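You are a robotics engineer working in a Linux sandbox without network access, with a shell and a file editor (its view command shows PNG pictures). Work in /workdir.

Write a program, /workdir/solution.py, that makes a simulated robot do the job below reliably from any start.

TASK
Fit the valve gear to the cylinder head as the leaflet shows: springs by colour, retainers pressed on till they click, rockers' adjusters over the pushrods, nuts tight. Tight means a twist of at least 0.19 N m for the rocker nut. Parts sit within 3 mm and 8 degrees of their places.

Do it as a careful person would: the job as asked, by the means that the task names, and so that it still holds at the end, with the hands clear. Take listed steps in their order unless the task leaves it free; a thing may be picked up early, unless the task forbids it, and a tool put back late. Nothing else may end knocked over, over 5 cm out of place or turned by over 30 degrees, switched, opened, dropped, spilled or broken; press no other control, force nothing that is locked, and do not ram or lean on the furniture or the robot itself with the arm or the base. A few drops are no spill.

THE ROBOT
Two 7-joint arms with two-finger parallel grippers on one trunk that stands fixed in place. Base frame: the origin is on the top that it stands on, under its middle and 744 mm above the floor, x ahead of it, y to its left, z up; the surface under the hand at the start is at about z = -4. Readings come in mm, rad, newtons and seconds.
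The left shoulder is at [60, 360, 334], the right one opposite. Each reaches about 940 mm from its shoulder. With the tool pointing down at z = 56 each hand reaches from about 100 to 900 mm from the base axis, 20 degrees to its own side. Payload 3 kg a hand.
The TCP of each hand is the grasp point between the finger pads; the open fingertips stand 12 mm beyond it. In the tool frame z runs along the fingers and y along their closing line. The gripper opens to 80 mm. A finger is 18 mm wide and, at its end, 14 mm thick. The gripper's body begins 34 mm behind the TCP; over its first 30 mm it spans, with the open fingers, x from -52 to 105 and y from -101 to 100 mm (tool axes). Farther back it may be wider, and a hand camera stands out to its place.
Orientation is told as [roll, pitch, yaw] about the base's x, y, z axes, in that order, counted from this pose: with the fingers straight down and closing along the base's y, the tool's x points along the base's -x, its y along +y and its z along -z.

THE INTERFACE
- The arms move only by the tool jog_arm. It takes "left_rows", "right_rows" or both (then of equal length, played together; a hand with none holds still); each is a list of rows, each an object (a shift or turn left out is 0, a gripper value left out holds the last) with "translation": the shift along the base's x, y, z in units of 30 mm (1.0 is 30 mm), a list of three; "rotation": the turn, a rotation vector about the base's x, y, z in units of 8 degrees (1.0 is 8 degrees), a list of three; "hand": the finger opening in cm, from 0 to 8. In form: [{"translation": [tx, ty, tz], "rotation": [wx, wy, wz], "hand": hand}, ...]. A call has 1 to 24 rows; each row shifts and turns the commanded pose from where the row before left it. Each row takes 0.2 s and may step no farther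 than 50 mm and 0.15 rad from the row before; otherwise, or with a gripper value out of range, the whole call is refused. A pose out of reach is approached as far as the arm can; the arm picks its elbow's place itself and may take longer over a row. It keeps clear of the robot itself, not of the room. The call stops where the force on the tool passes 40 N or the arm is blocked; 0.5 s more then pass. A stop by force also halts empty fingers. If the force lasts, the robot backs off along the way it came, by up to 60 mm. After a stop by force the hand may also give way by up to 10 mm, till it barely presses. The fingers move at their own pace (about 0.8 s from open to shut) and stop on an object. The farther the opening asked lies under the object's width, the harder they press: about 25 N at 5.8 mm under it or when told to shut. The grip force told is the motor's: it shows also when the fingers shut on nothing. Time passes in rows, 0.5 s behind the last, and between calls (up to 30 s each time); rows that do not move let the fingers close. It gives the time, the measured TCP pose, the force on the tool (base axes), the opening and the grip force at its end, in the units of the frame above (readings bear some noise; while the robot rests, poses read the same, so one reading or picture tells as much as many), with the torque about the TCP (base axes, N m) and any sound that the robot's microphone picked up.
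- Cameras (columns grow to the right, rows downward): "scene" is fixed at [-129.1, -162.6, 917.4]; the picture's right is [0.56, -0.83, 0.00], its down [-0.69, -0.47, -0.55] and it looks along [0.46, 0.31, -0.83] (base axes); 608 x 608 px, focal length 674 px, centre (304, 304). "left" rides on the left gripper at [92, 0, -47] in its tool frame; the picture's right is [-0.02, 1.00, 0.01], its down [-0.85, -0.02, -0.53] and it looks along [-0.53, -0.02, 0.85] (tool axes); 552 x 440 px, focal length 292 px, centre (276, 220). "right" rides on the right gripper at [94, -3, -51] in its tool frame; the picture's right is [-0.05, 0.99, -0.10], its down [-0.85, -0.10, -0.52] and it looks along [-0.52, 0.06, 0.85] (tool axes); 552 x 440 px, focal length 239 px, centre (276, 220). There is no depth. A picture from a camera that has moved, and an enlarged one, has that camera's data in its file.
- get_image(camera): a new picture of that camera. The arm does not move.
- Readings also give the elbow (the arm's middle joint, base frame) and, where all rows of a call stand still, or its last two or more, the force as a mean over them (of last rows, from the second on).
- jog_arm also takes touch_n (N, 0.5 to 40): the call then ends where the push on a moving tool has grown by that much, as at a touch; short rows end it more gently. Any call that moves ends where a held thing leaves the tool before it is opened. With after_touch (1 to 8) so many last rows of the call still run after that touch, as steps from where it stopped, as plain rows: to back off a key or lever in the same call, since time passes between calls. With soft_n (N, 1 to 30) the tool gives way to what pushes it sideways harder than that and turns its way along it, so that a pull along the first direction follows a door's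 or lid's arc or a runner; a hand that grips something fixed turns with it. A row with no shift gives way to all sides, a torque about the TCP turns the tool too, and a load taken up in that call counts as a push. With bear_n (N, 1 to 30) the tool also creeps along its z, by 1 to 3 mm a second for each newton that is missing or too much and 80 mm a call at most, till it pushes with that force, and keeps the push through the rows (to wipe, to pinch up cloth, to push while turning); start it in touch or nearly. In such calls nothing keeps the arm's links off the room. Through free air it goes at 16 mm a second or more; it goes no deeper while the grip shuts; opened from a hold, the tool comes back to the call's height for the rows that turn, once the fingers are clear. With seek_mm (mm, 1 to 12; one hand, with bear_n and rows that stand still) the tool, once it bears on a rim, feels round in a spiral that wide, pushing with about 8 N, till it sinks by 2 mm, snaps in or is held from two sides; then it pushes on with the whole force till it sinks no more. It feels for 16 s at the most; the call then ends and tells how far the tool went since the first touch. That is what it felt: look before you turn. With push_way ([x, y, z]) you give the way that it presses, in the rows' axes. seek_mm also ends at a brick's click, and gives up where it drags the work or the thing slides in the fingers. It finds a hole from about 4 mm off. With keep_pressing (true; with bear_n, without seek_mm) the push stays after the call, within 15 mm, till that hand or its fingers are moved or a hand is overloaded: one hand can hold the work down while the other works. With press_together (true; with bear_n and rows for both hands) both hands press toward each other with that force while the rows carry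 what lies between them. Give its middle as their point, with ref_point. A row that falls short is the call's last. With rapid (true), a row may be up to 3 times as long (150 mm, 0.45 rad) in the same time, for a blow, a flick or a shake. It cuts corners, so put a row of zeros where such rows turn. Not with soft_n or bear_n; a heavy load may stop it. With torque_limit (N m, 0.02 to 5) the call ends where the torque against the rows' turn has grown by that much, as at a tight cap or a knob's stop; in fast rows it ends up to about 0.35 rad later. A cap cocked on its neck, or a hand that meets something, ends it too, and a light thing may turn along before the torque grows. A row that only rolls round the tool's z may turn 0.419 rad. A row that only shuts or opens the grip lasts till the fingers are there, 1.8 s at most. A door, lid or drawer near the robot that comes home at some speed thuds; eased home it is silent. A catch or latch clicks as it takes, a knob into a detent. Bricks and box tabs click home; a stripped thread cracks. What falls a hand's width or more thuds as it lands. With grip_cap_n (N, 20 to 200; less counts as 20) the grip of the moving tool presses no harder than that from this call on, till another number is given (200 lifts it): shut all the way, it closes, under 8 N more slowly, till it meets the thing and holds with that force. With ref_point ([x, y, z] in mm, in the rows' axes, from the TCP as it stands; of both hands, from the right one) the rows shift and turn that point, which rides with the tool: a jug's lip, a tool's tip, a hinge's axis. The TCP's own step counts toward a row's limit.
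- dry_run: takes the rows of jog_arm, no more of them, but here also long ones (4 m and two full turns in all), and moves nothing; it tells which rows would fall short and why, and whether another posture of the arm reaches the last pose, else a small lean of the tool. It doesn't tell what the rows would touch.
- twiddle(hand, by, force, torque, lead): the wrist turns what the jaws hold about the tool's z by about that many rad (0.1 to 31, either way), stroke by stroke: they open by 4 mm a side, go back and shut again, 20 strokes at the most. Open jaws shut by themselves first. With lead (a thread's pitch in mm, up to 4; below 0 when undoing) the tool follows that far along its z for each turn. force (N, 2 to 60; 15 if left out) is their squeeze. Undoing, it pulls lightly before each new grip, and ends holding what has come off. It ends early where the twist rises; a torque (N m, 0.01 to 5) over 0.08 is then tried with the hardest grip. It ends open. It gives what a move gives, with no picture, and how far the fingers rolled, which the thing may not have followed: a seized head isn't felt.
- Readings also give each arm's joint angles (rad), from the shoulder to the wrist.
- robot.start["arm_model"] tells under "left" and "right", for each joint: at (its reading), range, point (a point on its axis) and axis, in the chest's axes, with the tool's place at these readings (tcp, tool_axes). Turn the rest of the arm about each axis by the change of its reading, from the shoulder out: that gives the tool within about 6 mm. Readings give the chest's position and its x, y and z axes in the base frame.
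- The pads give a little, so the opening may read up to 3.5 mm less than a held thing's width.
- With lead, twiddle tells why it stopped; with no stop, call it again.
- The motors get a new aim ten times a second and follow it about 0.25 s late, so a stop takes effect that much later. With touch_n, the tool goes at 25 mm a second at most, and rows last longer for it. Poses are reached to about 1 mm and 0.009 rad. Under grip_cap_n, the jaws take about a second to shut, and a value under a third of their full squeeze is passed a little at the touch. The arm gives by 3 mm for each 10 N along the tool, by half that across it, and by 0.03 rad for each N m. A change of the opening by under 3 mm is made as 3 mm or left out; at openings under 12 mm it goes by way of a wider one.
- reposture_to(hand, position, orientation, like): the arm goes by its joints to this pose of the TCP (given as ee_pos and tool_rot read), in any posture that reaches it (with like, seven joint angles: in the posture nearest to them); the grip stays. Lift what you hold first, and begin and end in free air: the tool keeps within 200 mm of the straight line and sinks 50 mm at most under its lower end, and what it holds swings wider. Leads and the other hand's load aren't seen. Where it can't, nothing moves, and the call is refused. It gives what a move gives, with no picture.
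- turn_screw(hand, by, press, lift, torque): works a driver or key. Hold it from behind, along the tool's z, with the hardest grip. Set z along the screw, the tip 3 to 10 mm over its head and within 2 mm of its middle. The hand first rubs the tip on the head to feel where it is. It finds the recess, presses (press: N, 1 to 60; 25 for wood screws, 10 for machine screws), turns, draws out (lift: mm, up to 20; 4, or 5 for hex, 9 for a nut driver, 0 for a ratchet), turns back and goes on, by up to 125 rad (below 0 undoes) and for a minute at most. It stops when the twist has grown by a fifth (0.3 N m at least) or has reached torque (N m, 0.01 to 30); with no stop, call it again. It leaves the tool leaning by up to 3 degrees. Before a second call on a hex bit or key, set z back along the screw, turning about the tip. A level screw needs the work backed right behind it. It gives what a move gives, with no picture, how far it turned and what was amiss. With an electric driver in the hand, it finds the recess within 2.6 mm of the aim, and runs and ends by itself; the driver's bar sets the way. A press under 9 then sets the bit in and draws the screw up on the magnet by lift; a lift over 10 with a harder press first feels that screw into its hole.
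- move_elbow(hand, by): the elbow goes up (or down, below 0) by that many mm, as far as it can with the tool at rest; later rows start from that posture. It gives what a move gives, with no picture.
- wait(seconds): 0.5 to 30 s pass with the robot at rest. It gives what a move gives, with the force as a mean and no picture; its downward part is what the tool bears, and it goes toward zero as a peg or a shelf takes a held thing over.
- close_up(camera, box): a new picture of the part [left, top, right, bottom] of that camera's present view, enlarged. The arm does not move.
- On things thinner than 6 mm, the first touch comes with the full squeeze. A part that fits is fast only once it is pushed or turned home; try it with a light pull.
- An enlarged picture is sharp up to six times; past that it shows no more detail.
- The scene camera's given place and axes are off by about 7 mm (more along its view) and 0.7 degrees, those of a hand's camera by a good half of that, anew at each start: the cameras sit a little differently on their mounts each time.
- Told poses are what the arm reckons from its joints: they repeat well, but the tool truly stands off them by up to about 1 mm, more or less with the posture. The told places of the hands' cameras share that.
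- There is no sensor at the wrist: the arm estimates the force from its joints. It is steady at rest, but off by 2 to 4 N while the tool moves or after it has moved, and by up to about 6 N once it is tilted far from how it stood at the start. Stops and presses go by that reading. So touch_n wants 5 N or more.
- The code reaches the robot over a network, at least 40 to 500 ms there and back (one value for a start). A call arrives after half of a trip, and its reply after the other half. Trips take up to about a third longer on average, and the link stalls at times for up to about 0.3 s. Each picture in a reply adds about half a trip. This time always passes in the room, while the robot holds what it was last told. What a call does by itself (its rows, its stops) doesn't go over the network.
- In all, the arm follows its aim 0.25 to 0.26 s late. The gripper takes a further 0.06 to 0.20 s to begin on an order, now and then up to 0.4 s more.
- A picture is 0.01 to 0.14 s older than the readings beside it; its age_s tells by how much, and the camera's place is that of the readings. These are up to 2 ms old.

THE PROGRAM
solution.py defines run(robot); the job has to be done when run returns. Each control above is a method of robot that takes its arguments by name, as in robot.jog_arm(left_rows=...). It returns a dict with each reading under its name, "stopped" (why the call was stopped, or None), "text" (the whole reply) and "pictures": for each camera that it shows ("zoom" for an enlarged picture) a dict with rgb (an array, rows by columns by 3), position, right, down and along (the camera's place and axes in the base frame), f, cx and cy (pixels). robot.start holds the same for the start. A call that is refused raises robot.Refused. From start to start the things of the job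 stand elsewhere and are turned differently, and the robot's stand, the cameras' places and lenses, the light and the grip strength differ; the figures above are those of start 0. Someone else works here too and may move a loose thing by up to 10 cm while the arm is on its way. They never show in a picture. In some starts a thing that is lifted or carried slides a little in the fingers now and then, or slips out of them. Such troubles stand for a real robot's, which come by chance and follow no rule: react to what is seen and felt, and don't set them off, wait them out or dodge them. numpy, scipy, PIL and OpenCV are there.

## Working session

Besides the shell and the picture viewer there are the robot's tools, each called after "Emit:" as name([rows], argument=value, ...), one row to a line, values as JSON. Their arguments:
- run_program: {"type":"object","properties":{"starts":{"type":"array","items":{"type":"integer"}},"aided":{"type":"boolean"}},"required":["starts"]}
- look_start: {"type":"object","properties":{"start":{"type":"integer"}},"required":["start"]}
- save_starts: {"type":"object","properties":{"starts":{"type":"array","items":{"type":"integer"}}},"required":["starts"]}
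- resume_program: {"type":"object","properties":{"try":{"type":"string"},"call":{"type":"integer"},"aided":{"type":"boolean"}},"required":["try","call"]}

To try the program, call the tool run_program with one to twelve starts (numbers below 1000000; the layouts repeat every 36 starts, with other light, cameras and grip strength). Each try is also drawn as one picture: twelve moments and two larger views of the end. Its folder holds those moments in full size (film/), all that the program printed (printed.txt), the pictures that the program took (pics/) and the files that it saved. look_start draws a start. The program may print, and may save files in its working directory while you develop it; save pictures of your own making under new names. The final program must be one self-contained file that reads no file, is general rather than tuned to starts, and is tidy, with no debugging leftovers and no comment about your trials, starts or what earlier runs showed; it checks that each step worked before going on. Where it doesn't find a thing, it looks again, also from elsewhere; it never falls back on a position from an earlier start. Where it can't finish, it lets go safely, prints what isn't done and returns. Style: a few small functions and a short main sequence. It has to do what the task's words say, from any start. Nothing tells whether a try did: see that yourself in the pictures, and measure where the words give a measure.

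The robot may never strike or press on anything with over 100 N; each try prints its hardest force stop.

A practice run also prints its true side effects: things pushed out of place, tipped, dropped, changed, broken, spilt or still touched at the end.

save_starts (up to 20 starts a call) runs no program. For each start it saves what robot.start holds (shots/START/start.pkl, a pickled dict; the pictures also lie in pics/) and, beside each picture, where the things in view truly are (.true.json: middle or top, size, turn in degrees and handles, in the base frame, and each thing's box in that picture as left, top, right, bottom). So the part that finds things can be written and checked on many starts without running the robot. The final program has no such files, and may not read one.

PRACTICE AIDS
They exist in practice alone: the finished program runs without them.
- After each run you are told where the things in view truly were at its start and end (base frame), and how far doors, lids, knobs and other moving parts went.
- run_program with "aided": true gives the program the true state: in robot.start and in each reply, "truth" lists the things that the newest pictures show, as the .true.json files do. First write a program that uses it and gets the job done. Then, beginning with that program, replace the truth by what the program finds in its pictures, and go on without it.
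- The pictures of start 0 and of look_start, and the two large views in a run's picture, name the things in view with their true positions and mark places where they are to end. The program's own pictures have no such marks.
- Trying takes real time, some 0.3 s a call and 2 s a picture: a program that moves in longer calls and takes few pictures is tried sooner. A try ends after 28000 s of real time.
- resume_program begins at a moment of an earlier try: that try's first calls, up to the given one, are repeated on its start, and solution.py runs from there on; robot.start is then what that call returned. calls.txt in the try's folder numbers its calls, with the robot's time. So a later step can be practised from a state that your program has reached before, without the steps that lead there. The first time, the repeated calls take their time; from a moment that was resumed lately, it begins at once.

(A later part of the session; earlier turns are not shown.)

Emit:
run_program(starts=[18,19,20,21,22,23,24,25,26,27,28,29], aided=true)

```text
start 18: the program ran to its end; ended at 67 s after 39 calls; force stops 0; side effects: none; picture: runs/011_start18/film.png
truly, at the start (base frame, mm): cylinder head middle [301.0, 81.0, 65.0], turned -99.0 degrees; red valve spring middle [347.0, 230.0, 24.0], turned -41.0 degrees; pushrod middle [415.0, 230.0, 46.0], turned -49.0 degrees; rocker arm middle [430.0, 109.0, 18.0], turned -27.0 degrees; blue valve spring middle [335.0, 446.0, 24.0], turned 10.0 degrees; pushrod middle [417.0, 279.0, 46.0], turned 143.0 degrees; rocker arm middle [296.0, -217.0, 18.0], turned 37.0 degrees; blue valve spring middle [350.0, 293.0, 24.0], turned -144.0 degrees; pushrod middle [420.0, 329.0, 46.0], turned -159.0 degrees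; rocker arm middle [186.0, -56.0, 18.0], turned 50.0 degrees; red valve spring middle [373.0, 362.0, 24.0], turned 176.0 degrees; pushrod middle [422.0, 379.0, 46.0], turned -56.0 degrees; spring retainer middle [229.0, 532.0, 0.0], turned -134.0 degrees; spring retainer middle [236.0, 405.0, 12.0], turned 28.0 degrees; spring retainer middle [214.0, 321.0, 12.0], turned 78.0 degrees; rocker nut middle [211.0, -155.0, 16.0], turned -116.0 degrees
truly, at the end (base frame, mm): cylinder head middle [301.0, 81.0, 65.0], turned -99.0 degrees; red valve spring middle [347.0, 230.0, 24.0], turned -41.0 degrees; pushrod middle [415.0, 230.0, 46.0], turned -49.0 degrees; rocker arm middle [430.0, 109.0, 18.0], turned -27.0 degrees; blue valve spring middle [335.0, 446.0, 24.0], turned 10.0 degrees; pushrod middle [417.0, 279.0, 46.0], turned 143.0 degrees; rocker arm middle [296.0, -217.0, 18.0], turned 37.0 degrees; blue valve spring middle [350.0, 293.0, 24.0], turned -144.0 degrees; pushrod middle [420.0, 329.0, 46.0], turned -159.0 degrees; rocker arm middle [186.0, -56.0, 18.0], turned 50.0 degrees; red valve spring middle [373.0, 362.0, 24.0], turned 176.0 degrees; pushrod middle [422.0, 379.0, 46.0], turned -56.0 degrees; rocker arm middle [349.0, -139.0, 18.0], turned -58.0 degrees; spring retainer middle [229.0, 532.0, 0.0], turned -134.0 degrees; rocker nut middle [255.0, -70.0, 16.0], turned 5.0 degrees; spring retainer middle [236.0, 405.0, 12.0], turned 28.0 degrees

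start 19: the program ran to its end; ended at 57 s after 39 calls; force stops 0; side effects: none; picture: runs/011_start19/film.png
truly, at the start (base frame, mm): cylinder head middle [312.0, 39.0, 65.0], turned -98.0 degrees; red valve spring middle [370.0, 251.0, 27.0], turned 124.0 degrees; pushrod middle [415.0, 236.0, 48.0], turned 131.0 degrees; rocker arm middle [418.0, -3.0, 22.0], turned -104.0 degrees; blue valve spring middle [384.0, 344.0, 27.0], turned 147.0 degrees; pushrod middle [441.0, 275.0, 48.0], turned 101.0 degrees; rocker arm middle [379.0, -211.0, 22.0], turned 97.0 degrees; blue valve spring middle [414.0, 402.0, 27.0], turned -165.0 degrees; pushrod middle [468.0, 314.0, 48.0], turned 157.0 degrees; rocker arm middle [304.0, -350.0, 22.0], turned -51.0 degrees; red valve spring middle [350.0, 176.0, 27.0], turned -115.0 degrees; pushrod middle [494.0, 352.0, 48.0], turned 49.0 degrees; rocker arm middle [439.0, -342.0, 12.0], turned 86.0 degrees; spring retainer middle [270.0, 419.0, 15.0], turned -14.0 degrees; rocker nut middle [198.0, -83.0, 19.0], turned -147.0 degrees; spring retainer middle [310.0, 366.0, 15.0], turned -67.0 degrees
truly, at the end (base frame, mm): cylinder head middle [312.0, 39.0, 65.0], turned -98.0 degrees; red valve spring middle [370.0, 251.0, 27.0], turned 124.0 degrees; pushrod middle [415.0, 236.0, 48.0], turned 131.0 degrees; rocker arm middle [418.0, -3.0, 22.0], turned -104.0 degrees; blue valve spring middle [384.0, 344.0, 27.0], turned 147.0 degrees; pushrod middle [441.0, 275.0, 48.0], turned 101.0 degrees; rocker arm middle [379.0, -211.0, 22.0], turned 97.0 degrees; blue valve spring middle [414.0, 402.0, 27.0], turned -165.0 degrees; rocker arm middle [304.0, -350.0, 22.0], turned -51.0 degrees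; red valve spring middle [350.0, 176.0, 27.0], turned -115.0 degrees; rocker arm middle [439.0, -342.0, 12.0], turned 86.0 degrees; spring retainer middle [270.0, 419.0, 15.0], turned -14.0 degrees; rocker nut middle [198.0, -83.0, 19.0], turned -147.0 degrees; spring retainer middle [310.0, 366.0, 15.0], turned -67.0 degrees; rocker nut middle [192.0, -174.0, 19.0], turned -158.0 degrees; spring retainer middle [327.0, 257.0, 15.0], turned -24.0 degrees

start 20: the program ran to its end; ended at 69 s after 39 calls; force stops 0; side effects: none; picture: runs/011_start20/film.png
truly, at the start (base frame, mm): cylinder head middle [301.0, -85.0, 63.0], turned -88.0 degrees; red valve spring middle [358.0, 90.0, 24.0], turned -134.0 degrees; pushrod middle [411.0, 101.0, 45.0], turned 157.0 degrees; rocker arm middle [342.0, -291.0, 19.0], turned -118.0 degrees; blue valve spring middle [330.0, 261.0, 24.0], turned 122.0 degrees; pushrod middle [401.0, 148.0, 45.0], turned 41.0 degrees; rocker arm middle [449.0, -439.0, 19.0], turned 92.0 degrees; blue valve spring middle [323.0, 174.0, 24.0], turned 70.0 degrees; pushrod middle [391.0, 194.0, 45.0], turned -126.0 degrees; rocker arm middle [468.0, -354.0, 19.0], turned 149.0 degrees; red valve spring middle [336.0, 212.0, 24.0], turned 135.0 degrees; pushrod middle [381.0, 240.0, 45.0], turned -76.0 degrees; rocker arm middle [399.0, -140.0, 19.0], turned 157.0 degrees; rocker nut middle [294.0, -243.0, 17.0], turned 176.0 degrees; rocker nut middle [252.0, -295.0, 17.0], turned -79.0 degrees; rocker nut middle [256.0, -390.0, 17.0], turned 98.0 degrees
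truly, at the end (base frame, mm): cylinder head middle [301.0, -85.0, 63.0], turned -88.0 degrees; red valve spring middle [358.0, 90.0, 24.0], turned -134.0 degrees; pushrod middle [411.0, 101.0, 45.0], turned 157.0 degrees; rocker arm middle [342.0, -291.0, 19.0], turned -118.0 degrees; blue valve spring middle [330.0, 261.0, 24.0], turned 122.0 degrees; pushrod middle [401.0, 148.0, 45.0], turned 41.0 degrees; rocker arm middle [449.0, -439.0, 19.0], turned 92.0 degrees; blue valve spring middle [323.0, 174.0, 24.0], turned 70.0 degrees; pushrod middle [391.0, 194.0, 45.0], turned -126.0 degrees; rocker arm middle [468.0, -354.0, 19.0], turned 149.0 degrees; red valve spring middle [336.0, 212.0, 24.0], turned 135.0 degrees; pushrod middle [381.0, 240.0, 45.0], turned -76.0 degrees; rocker arm middle [399.0, -140.0, 19.0], turned 157.0 degrees; rocker nut middle [294.0, -243.0, 17.0], turned 176.0 degrees; spring retainer middle [220.0, 218.0, 13.0], turned -23.0 degrees; rocker nut middle [252.0, -295.0, 17.0], turned -79.0 degrees

start 21: the program ran to its end; ended at 68 s after 39 calls; force stops 0; side effects: none; picture: runs/011_start21/film.png
truly, at the start (base frame, mm): cylinder head middle [310.0, -21.0, 63.0], turned -96.0 degrees; red valve spring middle [368.0, 165.0, 24.0], turned -84.0 degrees; pushrod middle [411.0, 156.0, 45.0], turned 54.0 degrees; rocker arm middle [426.0, -173.0, 18.0], turned 124.0 degrees; blue valve spring middle [370.0, 329.0, 24.0], turned -66.0 degrees; pushrod middle [420.0, 204.0, 45.0], turned 90.0 degrees; rocker arm middle [421.0, 29.0, 18.0], turned -139.0 degrees; blue valve spring middle [366.0, 216.0, 24.0], turned -10.0 degrees; pushrod middle [429.0, 252.0, 45.0], turned -147.0 degrees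; rocker arm middle [222.0, -394.0, 11.0], turned 30.0 degrees; red valve spring middle [345.0, 285.0, 24.0], turned 44.0 degrees; pushrod middle [438.0, 299.0, 45.0], turned -8.0 degrees; rocker arm middle [332.0, -416.0, 7.0], turned 115.0 degrees; rocker nut middle [238.0, -176.0, 16.0], turned 120.0 degrees; spring retainer middle [311.0, 250.0, 11.0], turned 59.0 degrees; rocker nut middle [297.0, -236.0, 16.0], turned 73.0 degrees
truly, at the end (base frame, mm): cylinder head middle [310.0, -21.0, 63.0], turned -96.0 degrees; red valve spring middle [368.0, 165.0, 24.0], turned -84.0 degrees; pushrod middle [411.0, 156.0, 45.0], turned 54.0 degrees; rocker arm middle [426.0, -173.0, 18.0], turned 124.0 degrees; blue valve spring middle [370.0, 329.0, 24.0], turned -66.0 degrees; pushrod middle [420.0, 204.0, 45.0], turned 90.0 degrees; rocker arm middle [421.0, 29.0, 18.0], turned -139.0 degrees; blue valve spring middle [366.0, 216.0, 24.0], turned -10.0 degrees; pushrod middle [429.0, 252.0, 45.0], turned -147.0 degrees; rocker arm middle [222.0, -394.0, 11.0], turned 30.0 degrees; red valve spring middle [345.0, 285.0, 24.0], turned 44.0 degrees; pushrod middle [438.0, 299.0, 45.0], turned -8.0 degrees; rocker arm middle [332.0, -416.0, 7.0], turned 115.0 degrees; spring retainer middle [243.0, 300.0, 11.0], turned 114.0 degrees; rocker nut middle [238.0, -176.0, 16.0], turned 120.0 degrees; rocker nut middle [297.0, -236.0, 16.0], turned 73.0 degrees

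start 22: the program ran to its end; ended at 58 s after 39 calls; force stops 0; side effects: none; picture: runs/011_start22/film.png
truly, at the start (base frame, mm): cylinder head middle [333.0, -96.0, 70.0], turned -76.0 degrees; red valve spring middle [290.0, 165.0, 27.0], turned -97.0 degrees; pushrod middle [424.0, 89.0, 50.0], turned -56.0 degrees; rocker arm middle [563.0, -439.0, 21.0], turned 29.0 degrees; blue valve spring middle [265.0, 273.0, 27.0], turned -139.0 degrees; pushrod middle [416.0, 141.0, 50.0], turned 72.0 degrees; rocker arm middle [443.0, -456.0, 21.0], turned 5.0 degrees; blue valve spring middle [305.0, 119.0, 27.0], turned -76.0 degrees; pushrod middle [407.0, 192.0, 50.0], turned 63.0 degrees; rocker arm middle [482.0, -127.0, 21.0], turned 48.0 degrees; red valve spring middle [326.0, 87.0, 27.0], turned 139.0 degrees; pushrod middle [398.0, 244.0, 50.0], turned 19.0 degrees; rocker arm middle [423.0, -343.0, 21.0], turned 83.0 degrees; spring retainer middle [168.0, 231.0, 14.0], turned -22.0 degrees; rocker nut middle [279.0, -286.0, 18.0], turned -150.0 degrees; spring retainer middle [230.0, 192.0, 14.0], turned -120.0 degrees
truly, at the end (base frame, mm): cylinder head middle [333.0, -96.0, 70.0], turned -76.0 degrees; red valve spring middle [290.0, 165.0, 27.0], turned -97.0 degrees; pushrod middle [424.0, 89.0, 50.0], turned -56.0 degrees; rocker arm middle [563.0, -439.0, 21.0], turned 29.0 degrees; blue valve spring middle [265.0, 273.0, 27.0], turned -139.0 degrees; pushrod middle [416.0, 141.0, 50.0], turned 72.0 degrees; rocker arm middle [443.0, -456.0, 21.0], turned 5.0 degrees; blue valve spring middle [305.0, 119.0, 27.0], turned -76.0 degrees; pushrod middle [407.0, 192.0, 50.0], turned 63.0 degrees; rocker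 arm middle [482.0, -127.0, 21.0], turned 48.0 degrees; red valve spring middle [326.0, 87.0, 27.0], turned 139.0 degrees; pushrod middle [398.0, 244.0, 50.0], turned 19.0 degrees; rocker arm middle [423.0, -343.0, 21.0], turned 83.0 degrees; spring retainer middle [168.0, 231.0, 14.0], turned -22.0 degrees; rocker nut middle [279.0, -286.0, 18.0], turned -150.0 degrees; spring retainer middle [230.0, 192.0, 14.0], turned -120.0 degrees

start 23: the program ran to its end; ended at 56 s after 39 calls; force stops 0; side effects: none; picture: runs/011_start23/film.png
truly, at the start (base frame, mm): cylinder head middle [312.0, -104.0, 68.0], turned -71.0 degrees; red valve spring middle [347.0, 92.0, 28.0], turned -158.0 degrees; pushrod middle [353.0, 227.0, 49.0], turned 86.0 degrees; rocker arm middle [440.0, -261.0, 22.0], turned 28.0 degrees; blue valve spring middle [309.0, 158.0, 28.0], turned -74.0 degrees; pushrod middle [367.0, 180.0, 49.0], turned 20.0 degrees; rocker arm middle [353.0, -355.0, 22.0], turned 80.0 degrees; blue valve spring middle [321.0, 53.0, 28.0], turned -117.0 degrees; pushrod middle [382.0, 134.0, 49.0], turned -6.0 degrees; rocker arm middle [268.0, -492.0, 22.0], turned -31.0 degrees; red valve spring middle [297.0, 219.0, 28.0], turned 114.0 degrees; pushrod middle [397.0, 88.0, 49.0], turned -146.0 degrees; rocker arm middle [371.0, -503.0, 22.0], turned -176.0 degrees; spring retainer middle [108.0, 134.0, 4.0], turned 120.0 degrees; rocker nut middle [246.0, -328.0, 20.0], turned 43.0 degrees; spring retainer middle [211.0, 164.0, 15.0], turned -20.0 degrees
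truly, at the end (base frame, mm): cylinder head middle [312.0, -104.0, 68.0], turned -71.0 degrees; red valve spring middle [347.0, 92.0, 28.0], turned -158.0 degrees; pushrod middle [353.0, 227.0, 49.0], turned 86.0 degrees; rocker arm middle [440.0, -261.0, 22.0], turned 28.0 degrees; blue valve spring middle [309.0, 158.0, 28.0], turned -74.0 degrees; pushrod middle [367.0, 180.0, 49.0], turned 20.0 degrees; rocker arm middle [353.0, -355.0, 22.0], turned 80.0 degrees; blue valve spring middle [321.0, 53.0, 28.0], turned -117.0 degrees; pushrod middle [382.0, 134.0, 49.0], turned -6.0 degrees; rocker arm middle [268.0, -492.0, 22.0], turned -31.0 degrees; red valve spring middle [297.0, 219.0, 28.0], turned 114.0 degrees; pushrod middle [397.0, 88.0, 49.0], turned -146.0 degrees; rocker arm middle [371.0, -503.0, 22.0], turned -176.0 degrees; spring retainer middle [108.0, 134.0, 4.0], turned 120.0 degrees; rocker nut middle [246.0, -328.0, 20.0], turned 43.0 degrees; spring retainer middle [211.0, 164.0, 15.0], turned -20.0 degrees

start 24: the program ran to its end; ended at 71 s after 39 calls; force stops 0; side effects: none; picture: runs/011_start24/film.png
truly, at the start (base frame, mm): cylinder head middle [305.0, 0.0, 69.0], turned -87.0 degrees; red valve spring middle [326.0, 247.0, 27.0], turned -67.0 degrees; pushrod middle [428.0, 208.0, 49.0], turned 178.0 degrees; rocker arm middle [446.0, -245.0, 21.0], turned -111.0 degrees; blue valve spring middle [350.0, 360.0, 27.0], turned -171.0 degrees; pushrod middle [422.0, 259.0, 49.0], turned -85.0 degrees; rocker arm middle [498.0, -283.0, 16.0], turned -36.0 degrees; blue valve spring middle [351.0, 196.0, 27.0], turned 8.0 degrees; pushrod middle [417.0, 310.0, 49.0], turned -144.0 degrees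; rocker arm middle [354.0, -281.0, 21.0], turned 113.0 degrees; red valve spring middle [304.0, 305.0, 27.0], turned -109.0 degrees; pushrod middle [411.0, 361.0, 49.0], turned 30.0 degrees; rocker arm middle [242.0, -347.0, 21.0], turned 97.0 degrees; spring retainer middle [161.0, 255.0, 3.0], turned -67.0 degrees; rocker nut middle [221.0, -160.0, 19.0], turned 49.0 degrees; spring retainer middle [244.0, 294.0, 14.0], turned -28.0 degrees
truly, at the end (base frame, mm): cylinder head middle [305.0, 0.0, 69.0], turned -87.0 degrees; red valve spring middle [326.0, 247.0, 27.0], turned -67.0 degrees; pushrod middle [428.0, 208.0, 49.0], turned 178.0 degrees; rocker arm middle [446.0, -245.0, 21.0], turned -111.0 degrees; blue valve spring middle [350.0, 360.0, 27.0], turned -171.0 degrees; pushrod middle [422.0, 259.0, 49.0], turned -85.0 degrees; rocker arm middle [498.0, -283.0, 16.0], turned -36.0 degrees; blue valve spring middle [351.0, 196.0, 27.0], turned 8.0 degrees; pushrod middle [417.0, 310.0, 49.0], turned -144.0 degrees; rocker arm middle [354.0, -281.0, 21.0], turned 113.0 degrees; red valve spring middle [304.0, 305.0, 27.0], turned -109.0 degrees; pushrod middle [411.0, 361.0, 49.0], turned 30.0 degrees; rocker arm middle [242.0, -347.0, 21.0], turned 97.0 degrees; spring retainer middle [161.0, 255.0, 3.0], turned -67.0 degrees; rocker nut middle [221.0, -160.0, 19.0], turned 49.0 degrees; spring retainer middle [244.0, 294.0, 14.0], turned -28.0 degrees

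start 25: the program ran to its end; ended at 64 s after 39 calls; force stops 0; side effects: none; picture: runs/011_start25/film.png
truly, at the start (base frame, mm): cylinder head middle [317.0, 237.0, 72.0], turned -93.0 degrees; red valve spring middle [351.0, 401.0, 28.0], turned -162.0 degrees; pushrod middle [450.0, 382.0, 51.0], turned 40.0 degrees; rocker arm middle [384.0, 68.0, 22.0], turned 92.0 degrees; blue valve spring middle [391.0, 591.0, 28.0], turned 96.0 degrees; pushrod middle [449.0, 436.0, 51.0], turned 15.0 degrees; rocker arm middle [357.0, -162.0, 16.0], turned -157.0 degrees; blue valve spring middle [363.0, 511.0, 28.0], turned 161.0 degrees; pushrod middle [448.0, 490.0, 51.0], turned -150.0 degrees; red valve spring middle [390.0, 441.0, 28.0], turned -80.0 degrees; pushrod middle [447.0, 543.0, 51.0], turned 179.0 degrees; rocker arm middle [438.0, -55.0, 22.0], turned 100.0 degrees; spring retainer middle [292.0, 590.0, 14.0], turned -155.0 degrees; rocker nut middle [227.0, 102.0, 19.0], turned 31.0 degrees; spring retainer middle [320.0, 554.0, 14.0], turned -111.0 degrees; rocker nut middle [303.0, 15.0, 19.0], turned -84.0 degrees
truly, at the end (base frame, mm): cylinder head middle [317.0, 237.0, 72.0], turned -93.0 degrees; red valve spring middle [351.0, 401.0, 28.0], turned -162.0 degrees; pushrod middle [450.0, 382.0, 51.0], turned 40.0 degrees; rocker arm middle [384.0, 68.0, 22.0], turned 92.0 degrees; blue valve spring middle [391.0, 591.0, 28.0], turned 96.0 degrees; pushrod middle [449.0, 436.0, 51.0], turned 15.0 degrees; rocker arm middle [357.0, -162.0, 16.0], turned -157.0 degrees; blue valve spring middle [363.0, 511.0, 28.0], turned 161.0 degrees; pushrod middle [448.0, 490.0, 51.0], turned -150.0 degrees; rocker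 arm middle [205.0, 1.0, 22.0], turned -27.0 degrees; red valve spring middle [390.0, 441.0, 28.0], turned -80.0 degrees; pushrod middle [447.0, 543.0, 51.0], turned 179.0 degrees; rocker arm middle [438.0, -55.0, 22.0], turned 100.0 degrees; spring retainer middle [292.0, 590.0, 14.0], turned -155.0 degrees; rocker nut middle [227.0, 102.0, 19.0], turned 31.0 degrees; spring retainer middle [320.0, 554.0, 14.0], turned -111.0 degrees

start 26: the program ran to its end; ended at 59 s after 39 calls; force stops 0; side effects: none; picture: runs/011_start26/film.png
truly, at the start (base frame, mm): cylinder head middle [323.0, -125.0, 62.0], turned -161.0 degrees; red valve spring middle [330.0, 200.0, 21.0], turned 179.0 degrees; pushrod middle [385.0, 167.0, 43.0], turned 173.0 degrees; rocker arm middle [521.0, -361.0, 6.0], turned -179.0 degrees; blue valve spring middle [310.0, 48.0, 21.0], turned 98.0 degrees; pushrod middle [396.0, 118.0, 43.0], turned -177.0 degrees; rocker arm middle [392.0, -258.0, 15.0], turned -163.0 degrees; blue valve spring middle [337.0, 1.0, 21.0], turned -150.0 degrees; pushrod middle [407.0, 68.0, 43.0], turned -80.0 degrees; rocker arm middle [252.0, -313.0, 15.0], turned 17.0 degrees; red valve spring middle [304.0, 138.0, 21.0], turned -120.0 degrees; pushrod middle [417.0, 19.0, 43.0], turned 86.0 degrees; rocker arm middle [244.0, -560.0, 4.0], turned -107.0 degrees; spring retainer middle [270.0, 307.0, -3.0], turned -18.0 degrees; rocker nut middle [273.0, -252.0, 13.0], turned 3.0 degrees; spring retainer middle [286.0, 97.0, 8.0], turned 93.0 degrees
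truly, at the end (base frame, mm): cylinder head middle [323.0, -125.0, 62.0], turned -161.0 degrees; red valve spring middle [330.0, 200.0, 21.0], turned 179.0 degrees; pushrod middle [385.0, 167.0, 43.0], turned 173.0 degrees; rocker arm middle [521.0, -361.0, 6.0], turned -179.0 degrees; blue valve spring middle [310.0, 48.0, 21.0], turned 98.0 degrees; pushrod middle [396.0, 118.0, 43.0], turned -177.0 degrees; rocker arm middle [392.0, -258.0, 15.0], turned -163.0 degrees; blue valve spring middle [337.0, 1.0, 21.0], turned -150.0 degrees; pushrod middle [407.0, 68.0, 43.0], turned -80.0 degrees; rocker arm middle [252.0, -313.0, 15.0], turned 17.0 degrees; red valve spring middle [304.0, 138.0, 21.0], turned -120.0 degrees; pushrod middle [417.0, 19.0, 43.0], turned 86.0 degrees; rocker arm middle [244.0, -560.0, 4.0], turned -107.0 degrees; spring retainer middle [270.0, 307.0, -3.0], turned -18.0 degrees; rocker nut middle [273.0, -252.0, 13.0], turned 3.0 degrees; spring retainer middle [286.0, 97.0, 8.0], turned 93.0 degrees

start 27: the program ran to its end; ended at 70 s after 39 calls; force stops 0; side effects: none; picture: runs/011_start27/film.png
truly, at the start (base frame, mm): cylinder head middle [309.0, -80.0, 69.0], turned -85.0 degrees; red valve spring middle [341.0, 143.0, 25.0], turned -112.0 degrees; pushrod middle [378.0, 294.0, 48.0], turned 152.0 degrees; rocker arm middle [175.0, -52.0, 8.0], turned -159.0 degrees; blue valve spring middle [338.0, 185.0, 25.0], turned 88.0 degrees; pushrod middle [387.0, 241.0, 48.0], turned -11.0 degrees; rocker arm middle [212.0, -377.0, 9.0], turned -146.0 degrees; blue valve spring middle [310.0, 303.0, 25.0], turned -137.0 degrees; pushrod middle [396.0, 188.0, 48.0], turned -91.0 degrees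; rocker arm middle [514.0, -376.0, 14.0], turned 100.0 degrees; red valve spring middle [335.0, 87.0, 25.0], turned 86.0 degrees; pushrod middle [404.0, 135.0, 48.0], turned -7.0 degrees; rocker arm middle [419.0, -148.0, 19.0], turned 160.0 degrees; spring retainer middle [178.0, 287.0, 11.0], turned 7.0 degrees; rocker nut middle [260.0, -285.0, 16.0], turned 96.0 degrees; spring retainer middle [226.0, 207.0, 11.0], turned 24.0 degrees
truly, at the end (base frame, mm): cylinder head middle [309.0, -80.0, 69.0], turned -85.0 degrees; red valve spring middle [341.0, 143.0, 25.0], turned -112.0 degrees; pushrod middle [378.0, 294.0, 48.0], turned 152.0 degrees; rocker arm middle [175.0, -52.0, 8.0], turned -159.0 degrees; blue valve spring middle [338.0, 185.0, 25.0], turned 88.0 degrees; pushrod middle [387.0, 241.0, 48.0], turned -11.0 degrees; rocker arm middle [212.0, -377.0, 9.0], turned -146.0 degrees; blue valve spring middle [310.0, 303.0, 25.0], turned -137.0 degrees; pushrod middle [396.0, 188.0, 48.0], turned -91.0 degrees; rocker arm middle [514.0, -376.0, 14.0], turned 100.0 degrees; red valve spring middle [335.0, 87.0, 25.0], turned 86.0 degrees; pushrod middle [404.0, 135.0, 48.0], turned -7.0 degrees; rocker arm middle [419.0, -148.0, 19.0], turned 160.0 degrees; spring retainer middle [178.0, 287.0, 11.0], turned 7.0 degrees; rocker nut middle [260.0, -285.0, 16.0], turned 96.0 degrees; spring retainer middle [226.0, 207.0, 11.0], turned 24.0 degrees

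start 28: the program ran to its end; ended at 62 s after 39 calls; force stops 0; side effects: none; picture: runs/011_start28/film.png
truly, at the start (base frame, mm): cylinder head middle [247.0, 16.0, 61.0], turned 103.0 degrees; red valve spring middle [268.0, 387.0, 21.0], turned 87.0 degrees; pushrod middle [390.0, 193.0, 42.0], turned -75.0 degrees; rocker arm middle [417.0, -376.0, 4.0], turned 83.0 degrees; blue valve spring middle [291.0, 271.0, 21.0], turned 102.0 degrees; pushrod middle [387.0, 241.0, 42.0], turned -122.0 degrees; rocker arm middle [318.0, -223.0, 16.0], turned 18.0 degrees; blue valve spring middle [284.0, 231.0, 21.0], turned 84.0 degrees; pushrod middle [383.0, 288.0, 42.0], turned 30.0 degrees; rocker arm middle [395.0, -242.0, 16.0], turned -4.0 degrees; red valve spring middle [266.0, 320.0, 21.0], turned -22.0 degrees; pushrod middle [380.0, 336.0, 42.0], turned -16.0 degrees; rocker arm middle [419.0, -333.0, 16.0], turned 43.0 degrees; spring retainer middle [188.0, 354.0, 9.0], turned -140.0 degrees; rocker nut middle [262.0, -138.0, 14.0], turned -139.0 degrees; spring retainer middle [218.0, 295.0, 9.0], turned -3.0 degrees
truly, at the end (base frame, mm): cylinder head middle [247.0, 16.0, 61.0], turned 103.0 degrees; red valve spring middle [268.0, 387.0, 21.0], turned 87.0 degrees; pushrod middle [390.0, 193.0, 42.0], turned -75.0 degrees; rocker arm middle [417.0, -376.0, 4.0], turned 83.0 degrees; blue valve spring middle [291.0, 271.0, 21.0], turned 102.0 degrees; pushrod middle [387.0, 241.0, 42.0], turned -122.0 degrees; rocker arm middle [318.0, -223.0, 16.0], turned 18.0 degrees; blue valve spring middle [284.0, 231.0, 21.0], turned 84.0 degrees; pushrod middle [383.0, 288.0, 42.0], turned 30.0 degrees; rocker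 arm middle [395.0, -242.0, 16.0], turned -4.0 degrees; red valve spring middle [266.0, 320.0, 21.0], turned -22.0 degrees; pushrod middle [380.0, 336.0, 42.0], turned -16.0 degrees; rocker arm middle [419.0, -333.0, 16.0], turned 43.0 degrees; spring retainer middle [188.0, 354.0, 9.0], turned -140.0 degrees; rocker nut middle [262.0, -138.0, 14.0], turned -139.0 degrees; spring retainer middle [218.0, 295.0, 9.0], turned -3.0 degrees

start 29: the program ran to its end; ended at 75 s after 39 calls; force stops 0; side effects: none; picture: runs/011_start29/film.png
truly, at the start (base frame, mm): cylinder head middle [333.0, -63.0, 61.0], turned 15.0 degrees; red valve spring middle [342.0, 215.0, 21.0], turned -159.0 degrees; pushrod middle [397.0, 312.0, 42.0], turned 108.0 degrees; rocker arm middle [459.0, -331.0, 16.0], turned -3.0 degrees; blue valve spring middle [336.0, 305.0, 21.0], turned -79.0 degrees; pushrod middle [391.0, 264.0, 42.0], turned 123.0 degrees; rocker arm middle [211.0, -384.0, 7.0], turned -81.0 degrees; blue valve spring middle [327.0, 258.0, 21.0], turned 71.0 degrees; pushrod middle [385.0, 216.0, 42.0], turned -18.0 degrees; rocker arm middle [331.0, -388.0, 16.0], turned 8.0 degrees; red valve spring middle [335.0, 146.0, 21.0], turned 48.0 degrees; pushrod middle [379.0, 168.0, 42.0], turned 53.0 degrees; rocker arm middle [211.0, -293.0, 5.0], turned 9.0 degrees; spring retainer middle [263.0, 354.0, 9.0], turned 79.0 degrees; rocker nut middle [242.0, -195.0, 13.0], turned 60.0 degrees; spring retainer middle [174.0, 280.0, 9.0], turned -27.0 degrees
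truly, at the end (base frame, mm): cylinder head middle [333.0, -63.0, 61.0], turned 15.0 degrees; red valve spring middle [342.0, 215.0, 21.0], turned -159.0 degrees; pushrod middle [397.0, 312.0, 42.0], turned 108.0 degrees; rocker arm middle [459.0, -331.0, 16.0], turned -3.0 degrees; blue valve spring middle [336.0, 305.0, 21.0], turned -79.0 degrees; pushrod middle [391.0, 264.0, 42.0], turned 123.0 degrees; rocker arm middle [211.0, -384.0, 7.0], turned -81.0 degrees; blue valve spring middle [327.0, 258.0, 21.0], turned 71.0 degrees; pushrod middle [385.0, 216.0, 42.0], turned -18.0 degrees; rocker arm middle [331.0, -388.0, 16.0], turned 8.0 degrees; red valve spring middle [335.0, 146.0, 21.0], turned 48.0 degrees; pushrod middle [379.0, 168.0, 42.0], turned 53.0 degrees; rocker arm middle [211.0, -293.0, 5.0], turned 9.0 degrees; spring retainer middle [263.0, 354.0, 9.0], turned 79.0 degrees; rocker nut middle [242.0, -195.0, 13.0], turned 60.0 degrees; spring retainer middle [174.0, 280.0, 9.0], turned -27.0 degrees
```

Emit:
run_program(starts=[30,31,32,33,34,35], aided=true)

```text
start 30: the program ran to its end; ended at 59 s after 39 calls; force stops 0; side effects: none; picture: runs/012_start30/film.png
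truly, at the start (base frame, mm): cylinder head middle [278.0, -128.0, 63.0], turned -26.0 degrees; red valve spring middle [315.0, 61.0, 25.0], turned 109.0 degrees; pushrod middle [402.0, 33.0, 45.0], turned -25.0 degrees; rocker arm middle [380.0, -302.0, 20.0], turned -60.0 degrees; blue valve spring middle [311.0, 194.0, 25.0], turned -42.0 degrees; pushrod middle [388.0, 78.0, 45.0], turned 66.0 degrees; rocker arm middle [489.0, -496.0, 20.0], turned -141.0 degrees; blue valve spring middle [265.0, 96.0, 25.0], turned 84.0 degrees; pushrod middle [375.0, 122.0, 45.0], turned -93.0 degrees; rocker arm middle [379.0, -427.0, 20.0], turned -103.0 degrees; red valve spring middle [319.0, 119.0, 25.0], turned 28.0 degrees; pushrod middle [361.0, 166.0, 45.0], turned -138.0 degrees; rocker arm middle [354.0, -495.0, 20.0], turned 90.0 degrees; spring retainer middle [126.0, 122.0, 1.0], turned 103.0 degrees; rocker nut middle [295.0, -328.0, 18.0], turned 55.0 degrees; spring retainer middle [231.0, 130.0, 13.0], turned -62.0 degrees
truly, at the end (base frame, mm): cylinder head middle [278.0, -128.0, 63.0], turned -26.0 degrees; red valve spring middle [315.0, 61.0, 25.0], turned 109.0 degrees; pushrod middle [402.0, 33.0, 45.0], turned -25.0 degrees; rocker arm middle [380.0, -302.0, 20.0], turned -60.0 degrees; blue valve spring middle [311.0, 194.0, 25.0], turned -42.0 degrees; pushrod middle [388.0, 78.0, 45.0], turned 66.0 degrees; blue valve spring middle [265.0, 96.0, 25.0], turned 84.0 degrees; pushrod middle [375.0, 122.0, 45.0], turned -93.0 degrees; rocker arm middle [379.0, -427.0, 20.0], turned -103.0 degrees; red valve spring middle [319.0, 119.0, 25.0], turned 28.0 degrees; pushrod middle [361.0, 166.0, 45.0], turned -138.0 degrees; rocker arm middle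 [354.0, -495.0, 20.0], turned 90.0 degrees; spring retainer middle [126.0, 122.0, 1.0], turned 103.0 degrees; rocker nut middle [295.0, -328.0, 18.0], turned 55.0 degrees; spring retainer middle [231.0, 130.0, 13.0], turned -62.0 degrees; rocker nut middle [230.0, -358.0, 18.0], turned -84.0 degrees

start 31: the program ran to its end; ended at 54 s after 39 calls; force stops 0; side effects: none; picture: runs/012_start31/film.png
truly, at the start (base frame, mm): cylinder head middle [339.0, -179.0, 64.0], turned -75.0 degrees; red valve spring middle [347.0, -4.0, 26.0], turned -75.0 degrees; pushrod middle [423.0, 36.0, 46.0], turned -143.0 degrees; rocker arm middle [533.0, -572.0, 9.0], turned 105.0 degrees; blue valve spring middle [293.0, 168.0, 26.0], turned -98.0 degrees; pushrod middle [409.0, 80.0, 46.0], turned -155.0 degrees; rocker arm middle [506.0, -497.0, 20.0], turned -134.0 degrees; blue valve spring middle [327.0, 73.0, 26.0], turned -99.0 degrees; pushrod middle [394.0, 124.0, 46.0], turned 162.0 degrees; rocker arm middle [245.0, -363.0, 9.0], turned 32.0 degrees; red valve spring middle [359.0, 45.0, 26.0], turned -137.0 degrees; pushrod middle [379.0, 168.0, 46.0], turned -169.0 degrees; rocker arm middle [223.0, -283.0, 8.0], turned 157.0 degrees; spring retainer middle [104.0, 203.0, 3.0], turned 62.0 degrees; rocker nut middle [373.0, -350.0, 18.0], turned -6.0 degrees; spring retainer middle [182.0, 111.0, 14.0], turned 21.0 degrees
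truly, at the end (base frame, mm): cylinder head middle [339.0, -179.0, 64.0], turned -75.0 degrees; red valve spring middle [347.0, -4.0, 26.0], turned -75.0 degrees; pushrod middle [423.0, 36.0, 46.0], turned -143.0 degrees; rocker arm middle [533.0, -572.0, 9.0], turned 105.0 degrees; blue valve spring middle [293.0, 168.0, 26.0], turned -98.0 degrees; pushrod middle [409.0, 80.0, 46.0], turned -155.0 degrees; blue valve spring middle [327.0, 73.0, 26.0], turned -99.0 degrees; pushrod middle [394.0, 124.0, 46.0], turned 162.0 degrees; rocker arm middle [245.0, -363.0, 9.0], turned 32.0 degrees; red valve spring middle [359.0, 45.0, 26.0], turned -137.0 degrees; pushrod middle [379.0, 168.0, 46.0], turned -169.0 degrees; rocker arm middle [223.0, -283.0, 8.0], turned 157.0 degrees; spring retainer middle [104.0, 203.0, 3.0], turned 62.0 degrees; rocker nut middle [373.0, -350.0, 18.0], turned -6.0 degrees; spring retainer middle [182.0, 111.0, 14.0], turned 21.0 degrees; rocker nut middle [350.0, -377.0, 18.0], turned 113.0 degrees

start 32: the program ran to its end; ended at 65 s after 39 calls; force stops 0; side effects: none; picture: runs/012_start32/film.png
truly, at the start (base frame, mm): cylinder head middle [314.0, 134.0, 63.0], turned -92.0 degrees; red valve spring middle [251.0, 504.0, 25.0], turned -160.0 degrees; pushrod middle [404.0, 342.0, 46.0], turned -141.0 degrees; rocker arm middle [204.0, 18.0, 7.0], turned 50.0 degrees; pushrod middle [390.0, 386.0, 46.0], turned -178.0 degrees; rocker arm middle [435.0, -233.0, 20.0], turned -110.0 degrees; blue valve spring middle [323.0, 402.0, 25.0], turned -90.0 degrees; pushrod middle [375.0, 430.0, 46.0], turned -159.0 degrees; rocker arm middle [284.0, -204.0, 20.0], turned 51.0 degrees; pushrod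 middle [361.0, 474.0, 46.0], turned -140.0 degrees; rocker arm middle [522.0, -145.0, 11.0], turned 131.0 degrees; spring retainer middle [209.0, 552.0, 2.0], turned -149.0 degrees; rocker nut middle [270.0, -44.0, 18.0], turned -168.0 degrees; spring retainer middle [204.0, 389.0, 14.0], turned 142.0 degrees; rocker nut middle [303.0, -120.0, 18.0], turned -98.0 degrees; spring retainer middle [215.0, 304.0, 14.0], turned -165.0 degrees
truly, at the end (base frame, mm): cylinder head middle [314.0, 134.0, 63.0], turned -92.0 degrees; red valve spring middle [251.0, 504.0, 25.0], turned -160.0 degrees; pushrod middle [404.0, 342.0, 46.0], turned -141.0 degrees; rocker arm middle [204.0, 18.0, 7.0], turned 50.0 degrees; blue valve spring middle [326.0, 363.0, 25.0], turned -7.0 degrees; pushrod middle [390.0, 386.0, 46.0], turned -178.0 degrees; rocker arm middle [435.0, -233.0, 20.0], turned -110.0 degrees; blue valve spring middle [323.0, 402.0, 25.0], turned -90.0 degrees; pushrod middle [375.0, 430.0, 46.0], turned -159.0 degrees; rocker arm middle [284.0, -204.0, 20.0], turned 51.0 degrees; red valve spring middle [319.0, 320.0, 25.0], turned -59.0 degrees; pushrod middle [361.0, 474.0, 46.0], turned -140.0 degrees; rocker arm middle [522.0, -145.0, 11.0], turned 131.0 degrees; spring retainer middle [209.0, 552.0, 2.0], turned -149.0 degrees; rocker nut middle [270.0, -44.0, 18.0], turned -168.0 degrees; spring retainer middle [204.0, 389.0, 14.0], turned 142.0 degrees

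start 33: the program ran to its end; ended at 67 s after 39 calls; force stops 0; side effects: none; picture: runs/012_start33/film.png
truly, at the start (base frame, mm): cylinder head middle [305.0, -106.0, 62.0], turned -87.0 degrees; red valve spring middle [288.0, 99.0, 20.0], turned 13.0 degrees; pushrod middle [398.0, 61.0, 42.0], turned -91.0 degrees; rocker arm middle [520.0, -349.0, 4.0], turned -101.0 degrees; blue valve spring middle [282.0, 216.0, 20.0], turned -77.0 degrees; pushrod middle [388.0, 112.0, 42.0], turned 82.0 degrees; rocker arm middle [220.0, -384.0, 2.0], turned -17.0 degrees; blue valve spring middle [320.0, 72.0, 20.0], turned -117.0 degrees; pushrod middle [379.0, 162.0, 42.0], turned 3.0 degrees; rocker arm middle [383.0, -419.0, 14.0], turned 80.0 degrees; red valve spring middle [288.0, 167.0, 20.0], turned -64.0 degrees; pushrod middle [369.0, 212.0, 42.0], turned 84.0 degrees; rocker arm middle [471.0, -443.0, 14.0], turned 134.0 degrees; rocker nut middle [239.0, -272.0, 12.0], turned -170.0 degrees; spring retainer middle [223.0, 164.0, 7.0], turned 74.0 degrees; rocker nut middle [306.0, -344.0, 12.0], turned 121.0 degrees
truly, at the end (base frame, mm): cylinder head middle [305.0, -106.0, 62.0], turned -87.0 degrees; red valve spring middle [288.0, 99.0, 20.0], turned 13.0 degrees; pushrod middle [398.0, 61.0, 42.0], turned -91.0 degrees; rocker arm middle [520.0, -349.0, 4.0], turned -101.0 degrees; blue valve spring middle [282.0, 216.0, 20.0], turned -77.0 degrees; pushrod middle [388.0, 112.0, 42.0], turned 82.0 degrees; rocker arm middle [220.0, -384.0, 2.0], turned -17.0 degrees; blue valve spring middle [320.0, 72.0, 20.0], turned -117.0 degrees; pushrod middle [379.0, 162.0, 42.0], turned 3.0 degrees; rocker arm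 middle [383.0, -419.0, 14.0], turned 80.0 degrees; red valve spring middle [288.0, 167.0, 20.0], turned -64.0 degrees; pushrod middle [369.0, 212.0, 42.0], turned 84.0 degrees; rocker arm middle [471.0, -443.0, 14.0], turned 134.0 degrees; spring retainer middle [99.0, 185.0, -5.0], turned 110.0 degrees; rocker nut middle [239.0, -272.0, 12.0], turned -170.0 degrees; spring retainer middle [223.0, 164.0, 7.0], turned 74.0 degrees

start 34: the program ran to its end; ended at 56 s after 39 calls; force stops 0; side effects: none; picture: runs/012_start34/film.png
truly, at the start (base frame, mm): cylinder head middle [298.0, -29.0, 64.0], turned -167.0 degrees; red valve spring middle [327.0, 152.0, 26.0], turned 89.0 degrees; pushrod middle [403.0, 143.0, 46.0], turned -109.0 degrees; rocker arm middle [454.0, -408.0, 21.0], turned -74.0 degrees; blue valve spring middle [285.0, 256.0, 26.0], turned 56.0 degrees; pushrod middle [395.0, 189.0, 46.0], turned -29.0 degrees; rocker arm middle [433.0, -108.0, 21.0], turned 159.0 degrees; blue valve spring middle [330.0, 195.0, 26.0], turned -79.0 degrees; pushrod middle [387.0, 234.0, 46.0], turned -165.0 degrees; rocker arm middle [420.0, -217.0, 21.0], turned -147.0 degrees; red valve spring middle [355.0, 75.0, 26.0], turned 38.0 degrees; pushrod middle [379.0, 280.0, 46.0], turned -90.0 degrees; rocker arm middle [308.0, -483.0, 11.0], turned 18.0 degrees; rocker nut middle [357.0, -173.0, 19.0], turned -56.0 degrees; spring retainer middle [246.0, 235.0, 15.0], turned 66.0 degrees; rocker nut middle [357.0, -327.0, 19.0], turned 116.0 degrees
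truly, at the end (base frame, mm): cylinder head middle [298.0, -29.0, 64.0], turned -167.0 degrees; red valve spring middle [327.0, 152.0, 26.0], turned 89.0 degrees; pushrod middle [403.0, 143.0, 46.0], turned -109.0 degrees; rocker arm middle [454.0, -408.0, 21.0], turned -74.0 degrees; blue valve spring middle [285.0, 256.0, 26.0], turned 56.0 degrees; pushrod middle [395.0, 189.0, 46.0], turned -29.0 degrees; rocker arm middle [433.0, -108.0, 21.0], turned 159.0 degrees; blue valve spring middle [330.0, 195.0, 26.0], turned -79.0 degrees; pushrod middle [387.0, 234.0, 46.0], turned -165.0 degrees; rocker arm middle [420.0, -217.0, 21.0], turned -147.0 degrees; red valve spring middle [355.0, 75.0, 26.0], turned 38.0 degrees; pushrod middle [379.0, 280.0, 46.0], turned -90.0 degrees; rocker arm middle [308.0, -483.0, 11.0], turned 18.0 degrees; spring retainer middle [152.0, 162.0, 3.0], turned 154.0 degrees; rocker nut middle [357.0, -173.0, 19.0], turned -56.0 degrees; spring retainer middle [246.0, 235.0, 15.0], turned 66.0 degrees

start 35: the program ran to its end; ended at 57 s after 39 calls; force stops 0; side effects: none; picture: runs/012_start35/film.png
truly, at the start (base frame, mm): cylinder head middle [328.0, 6.0, 63.0], turned -97.0 degrees; red valve spring middle [376.0, 167.0, 23.0], turned -124.0 degrees; pushrod middle [430.0, 192.0, 45.0], turned -150.0 degrees; rocker arm middle [457.0, -89.0, 18.0], turned 12.0 degrees; blue valve spring middle [389.0, 300.0, 23.0], turned -4.0 degrees; pushrod middle [447.0, 238.0, 45.0], turned 1.0 degrees; rocker arm middle [448.0, 5.0, 18.0], turned -120.0 degrees; blue valve spring middle [348.0, 217.0, 23.0], turned 87.0 degrees; pushrod middle [463.0, 284.0, 45.0], turned -1.0 degrees; rocker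 arm middle [397.0, -359.0, 18.0], turned 43.0 degrees; red valve spring middle [418.0, 342.0, 23.0], turned 49.0 degrees; pushrod middle [480.0, 329.0, 45.0], turned -121.0 degrees; rocker arm middle [235.0, -391.0, 6.0], turned 57.0 degrees; spring retainer middle [175.0, 296.0, -1.0], turned -95.0 degrees; rocker nut middle [310.0, -196.0, 16.0], turned -36.0 degrees; spring retainer middle [344.0, 269.0, 11.0], turned 58.0 degrees
truly, at the end (base frame, mm): cylinder head middle [328.0, 6.0, 63.0], turned -97.0 degrees; red valve spring middle [376.0, 167.0, 23.0], turned -124.0 degrees; pushrod middle [430.0, 192.0, 45.0], turned -150.0 degrees; rocker arm middle [457.0, -89.0, 18.0], turned 12.0 degrees; blue valve spring middle [389.0, 300.0, 23.0], turned -4.0 degrees; pushrod middle [447.0, 238.0, 45.0], turned 1.0 degrees; rocker arm middle [448.0, 5.0, 18.0], turned -120.0 degrees; blue valve spring middle [348.0, 217.0, 23.0], turned 87.0 degrees; pushrod middle [463.0, 284.0, 45.0], turned -1.0 degrees; rocker arm middle [397.0, -359.0, 18.0], turned 43.0 degrees; red valve spring middle [418.0, 342.0, 23.0], turned 49.0 degrees; pushrod middle [480.0, 329.0, 45.0], turned -121.0 degrees; rocker arm middle [235.0, -391.0, 6.0], turned 57.0 degrees; spring retainer middle [175.0, 296.0, -1.0], turned -95.0 degrees; rocker nut middle [310.0, -196.0, 16.0], turned -36.0 degrees; spring retainer middle [344.0, 269.0, 11.0], turned 58.0 degrees
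```

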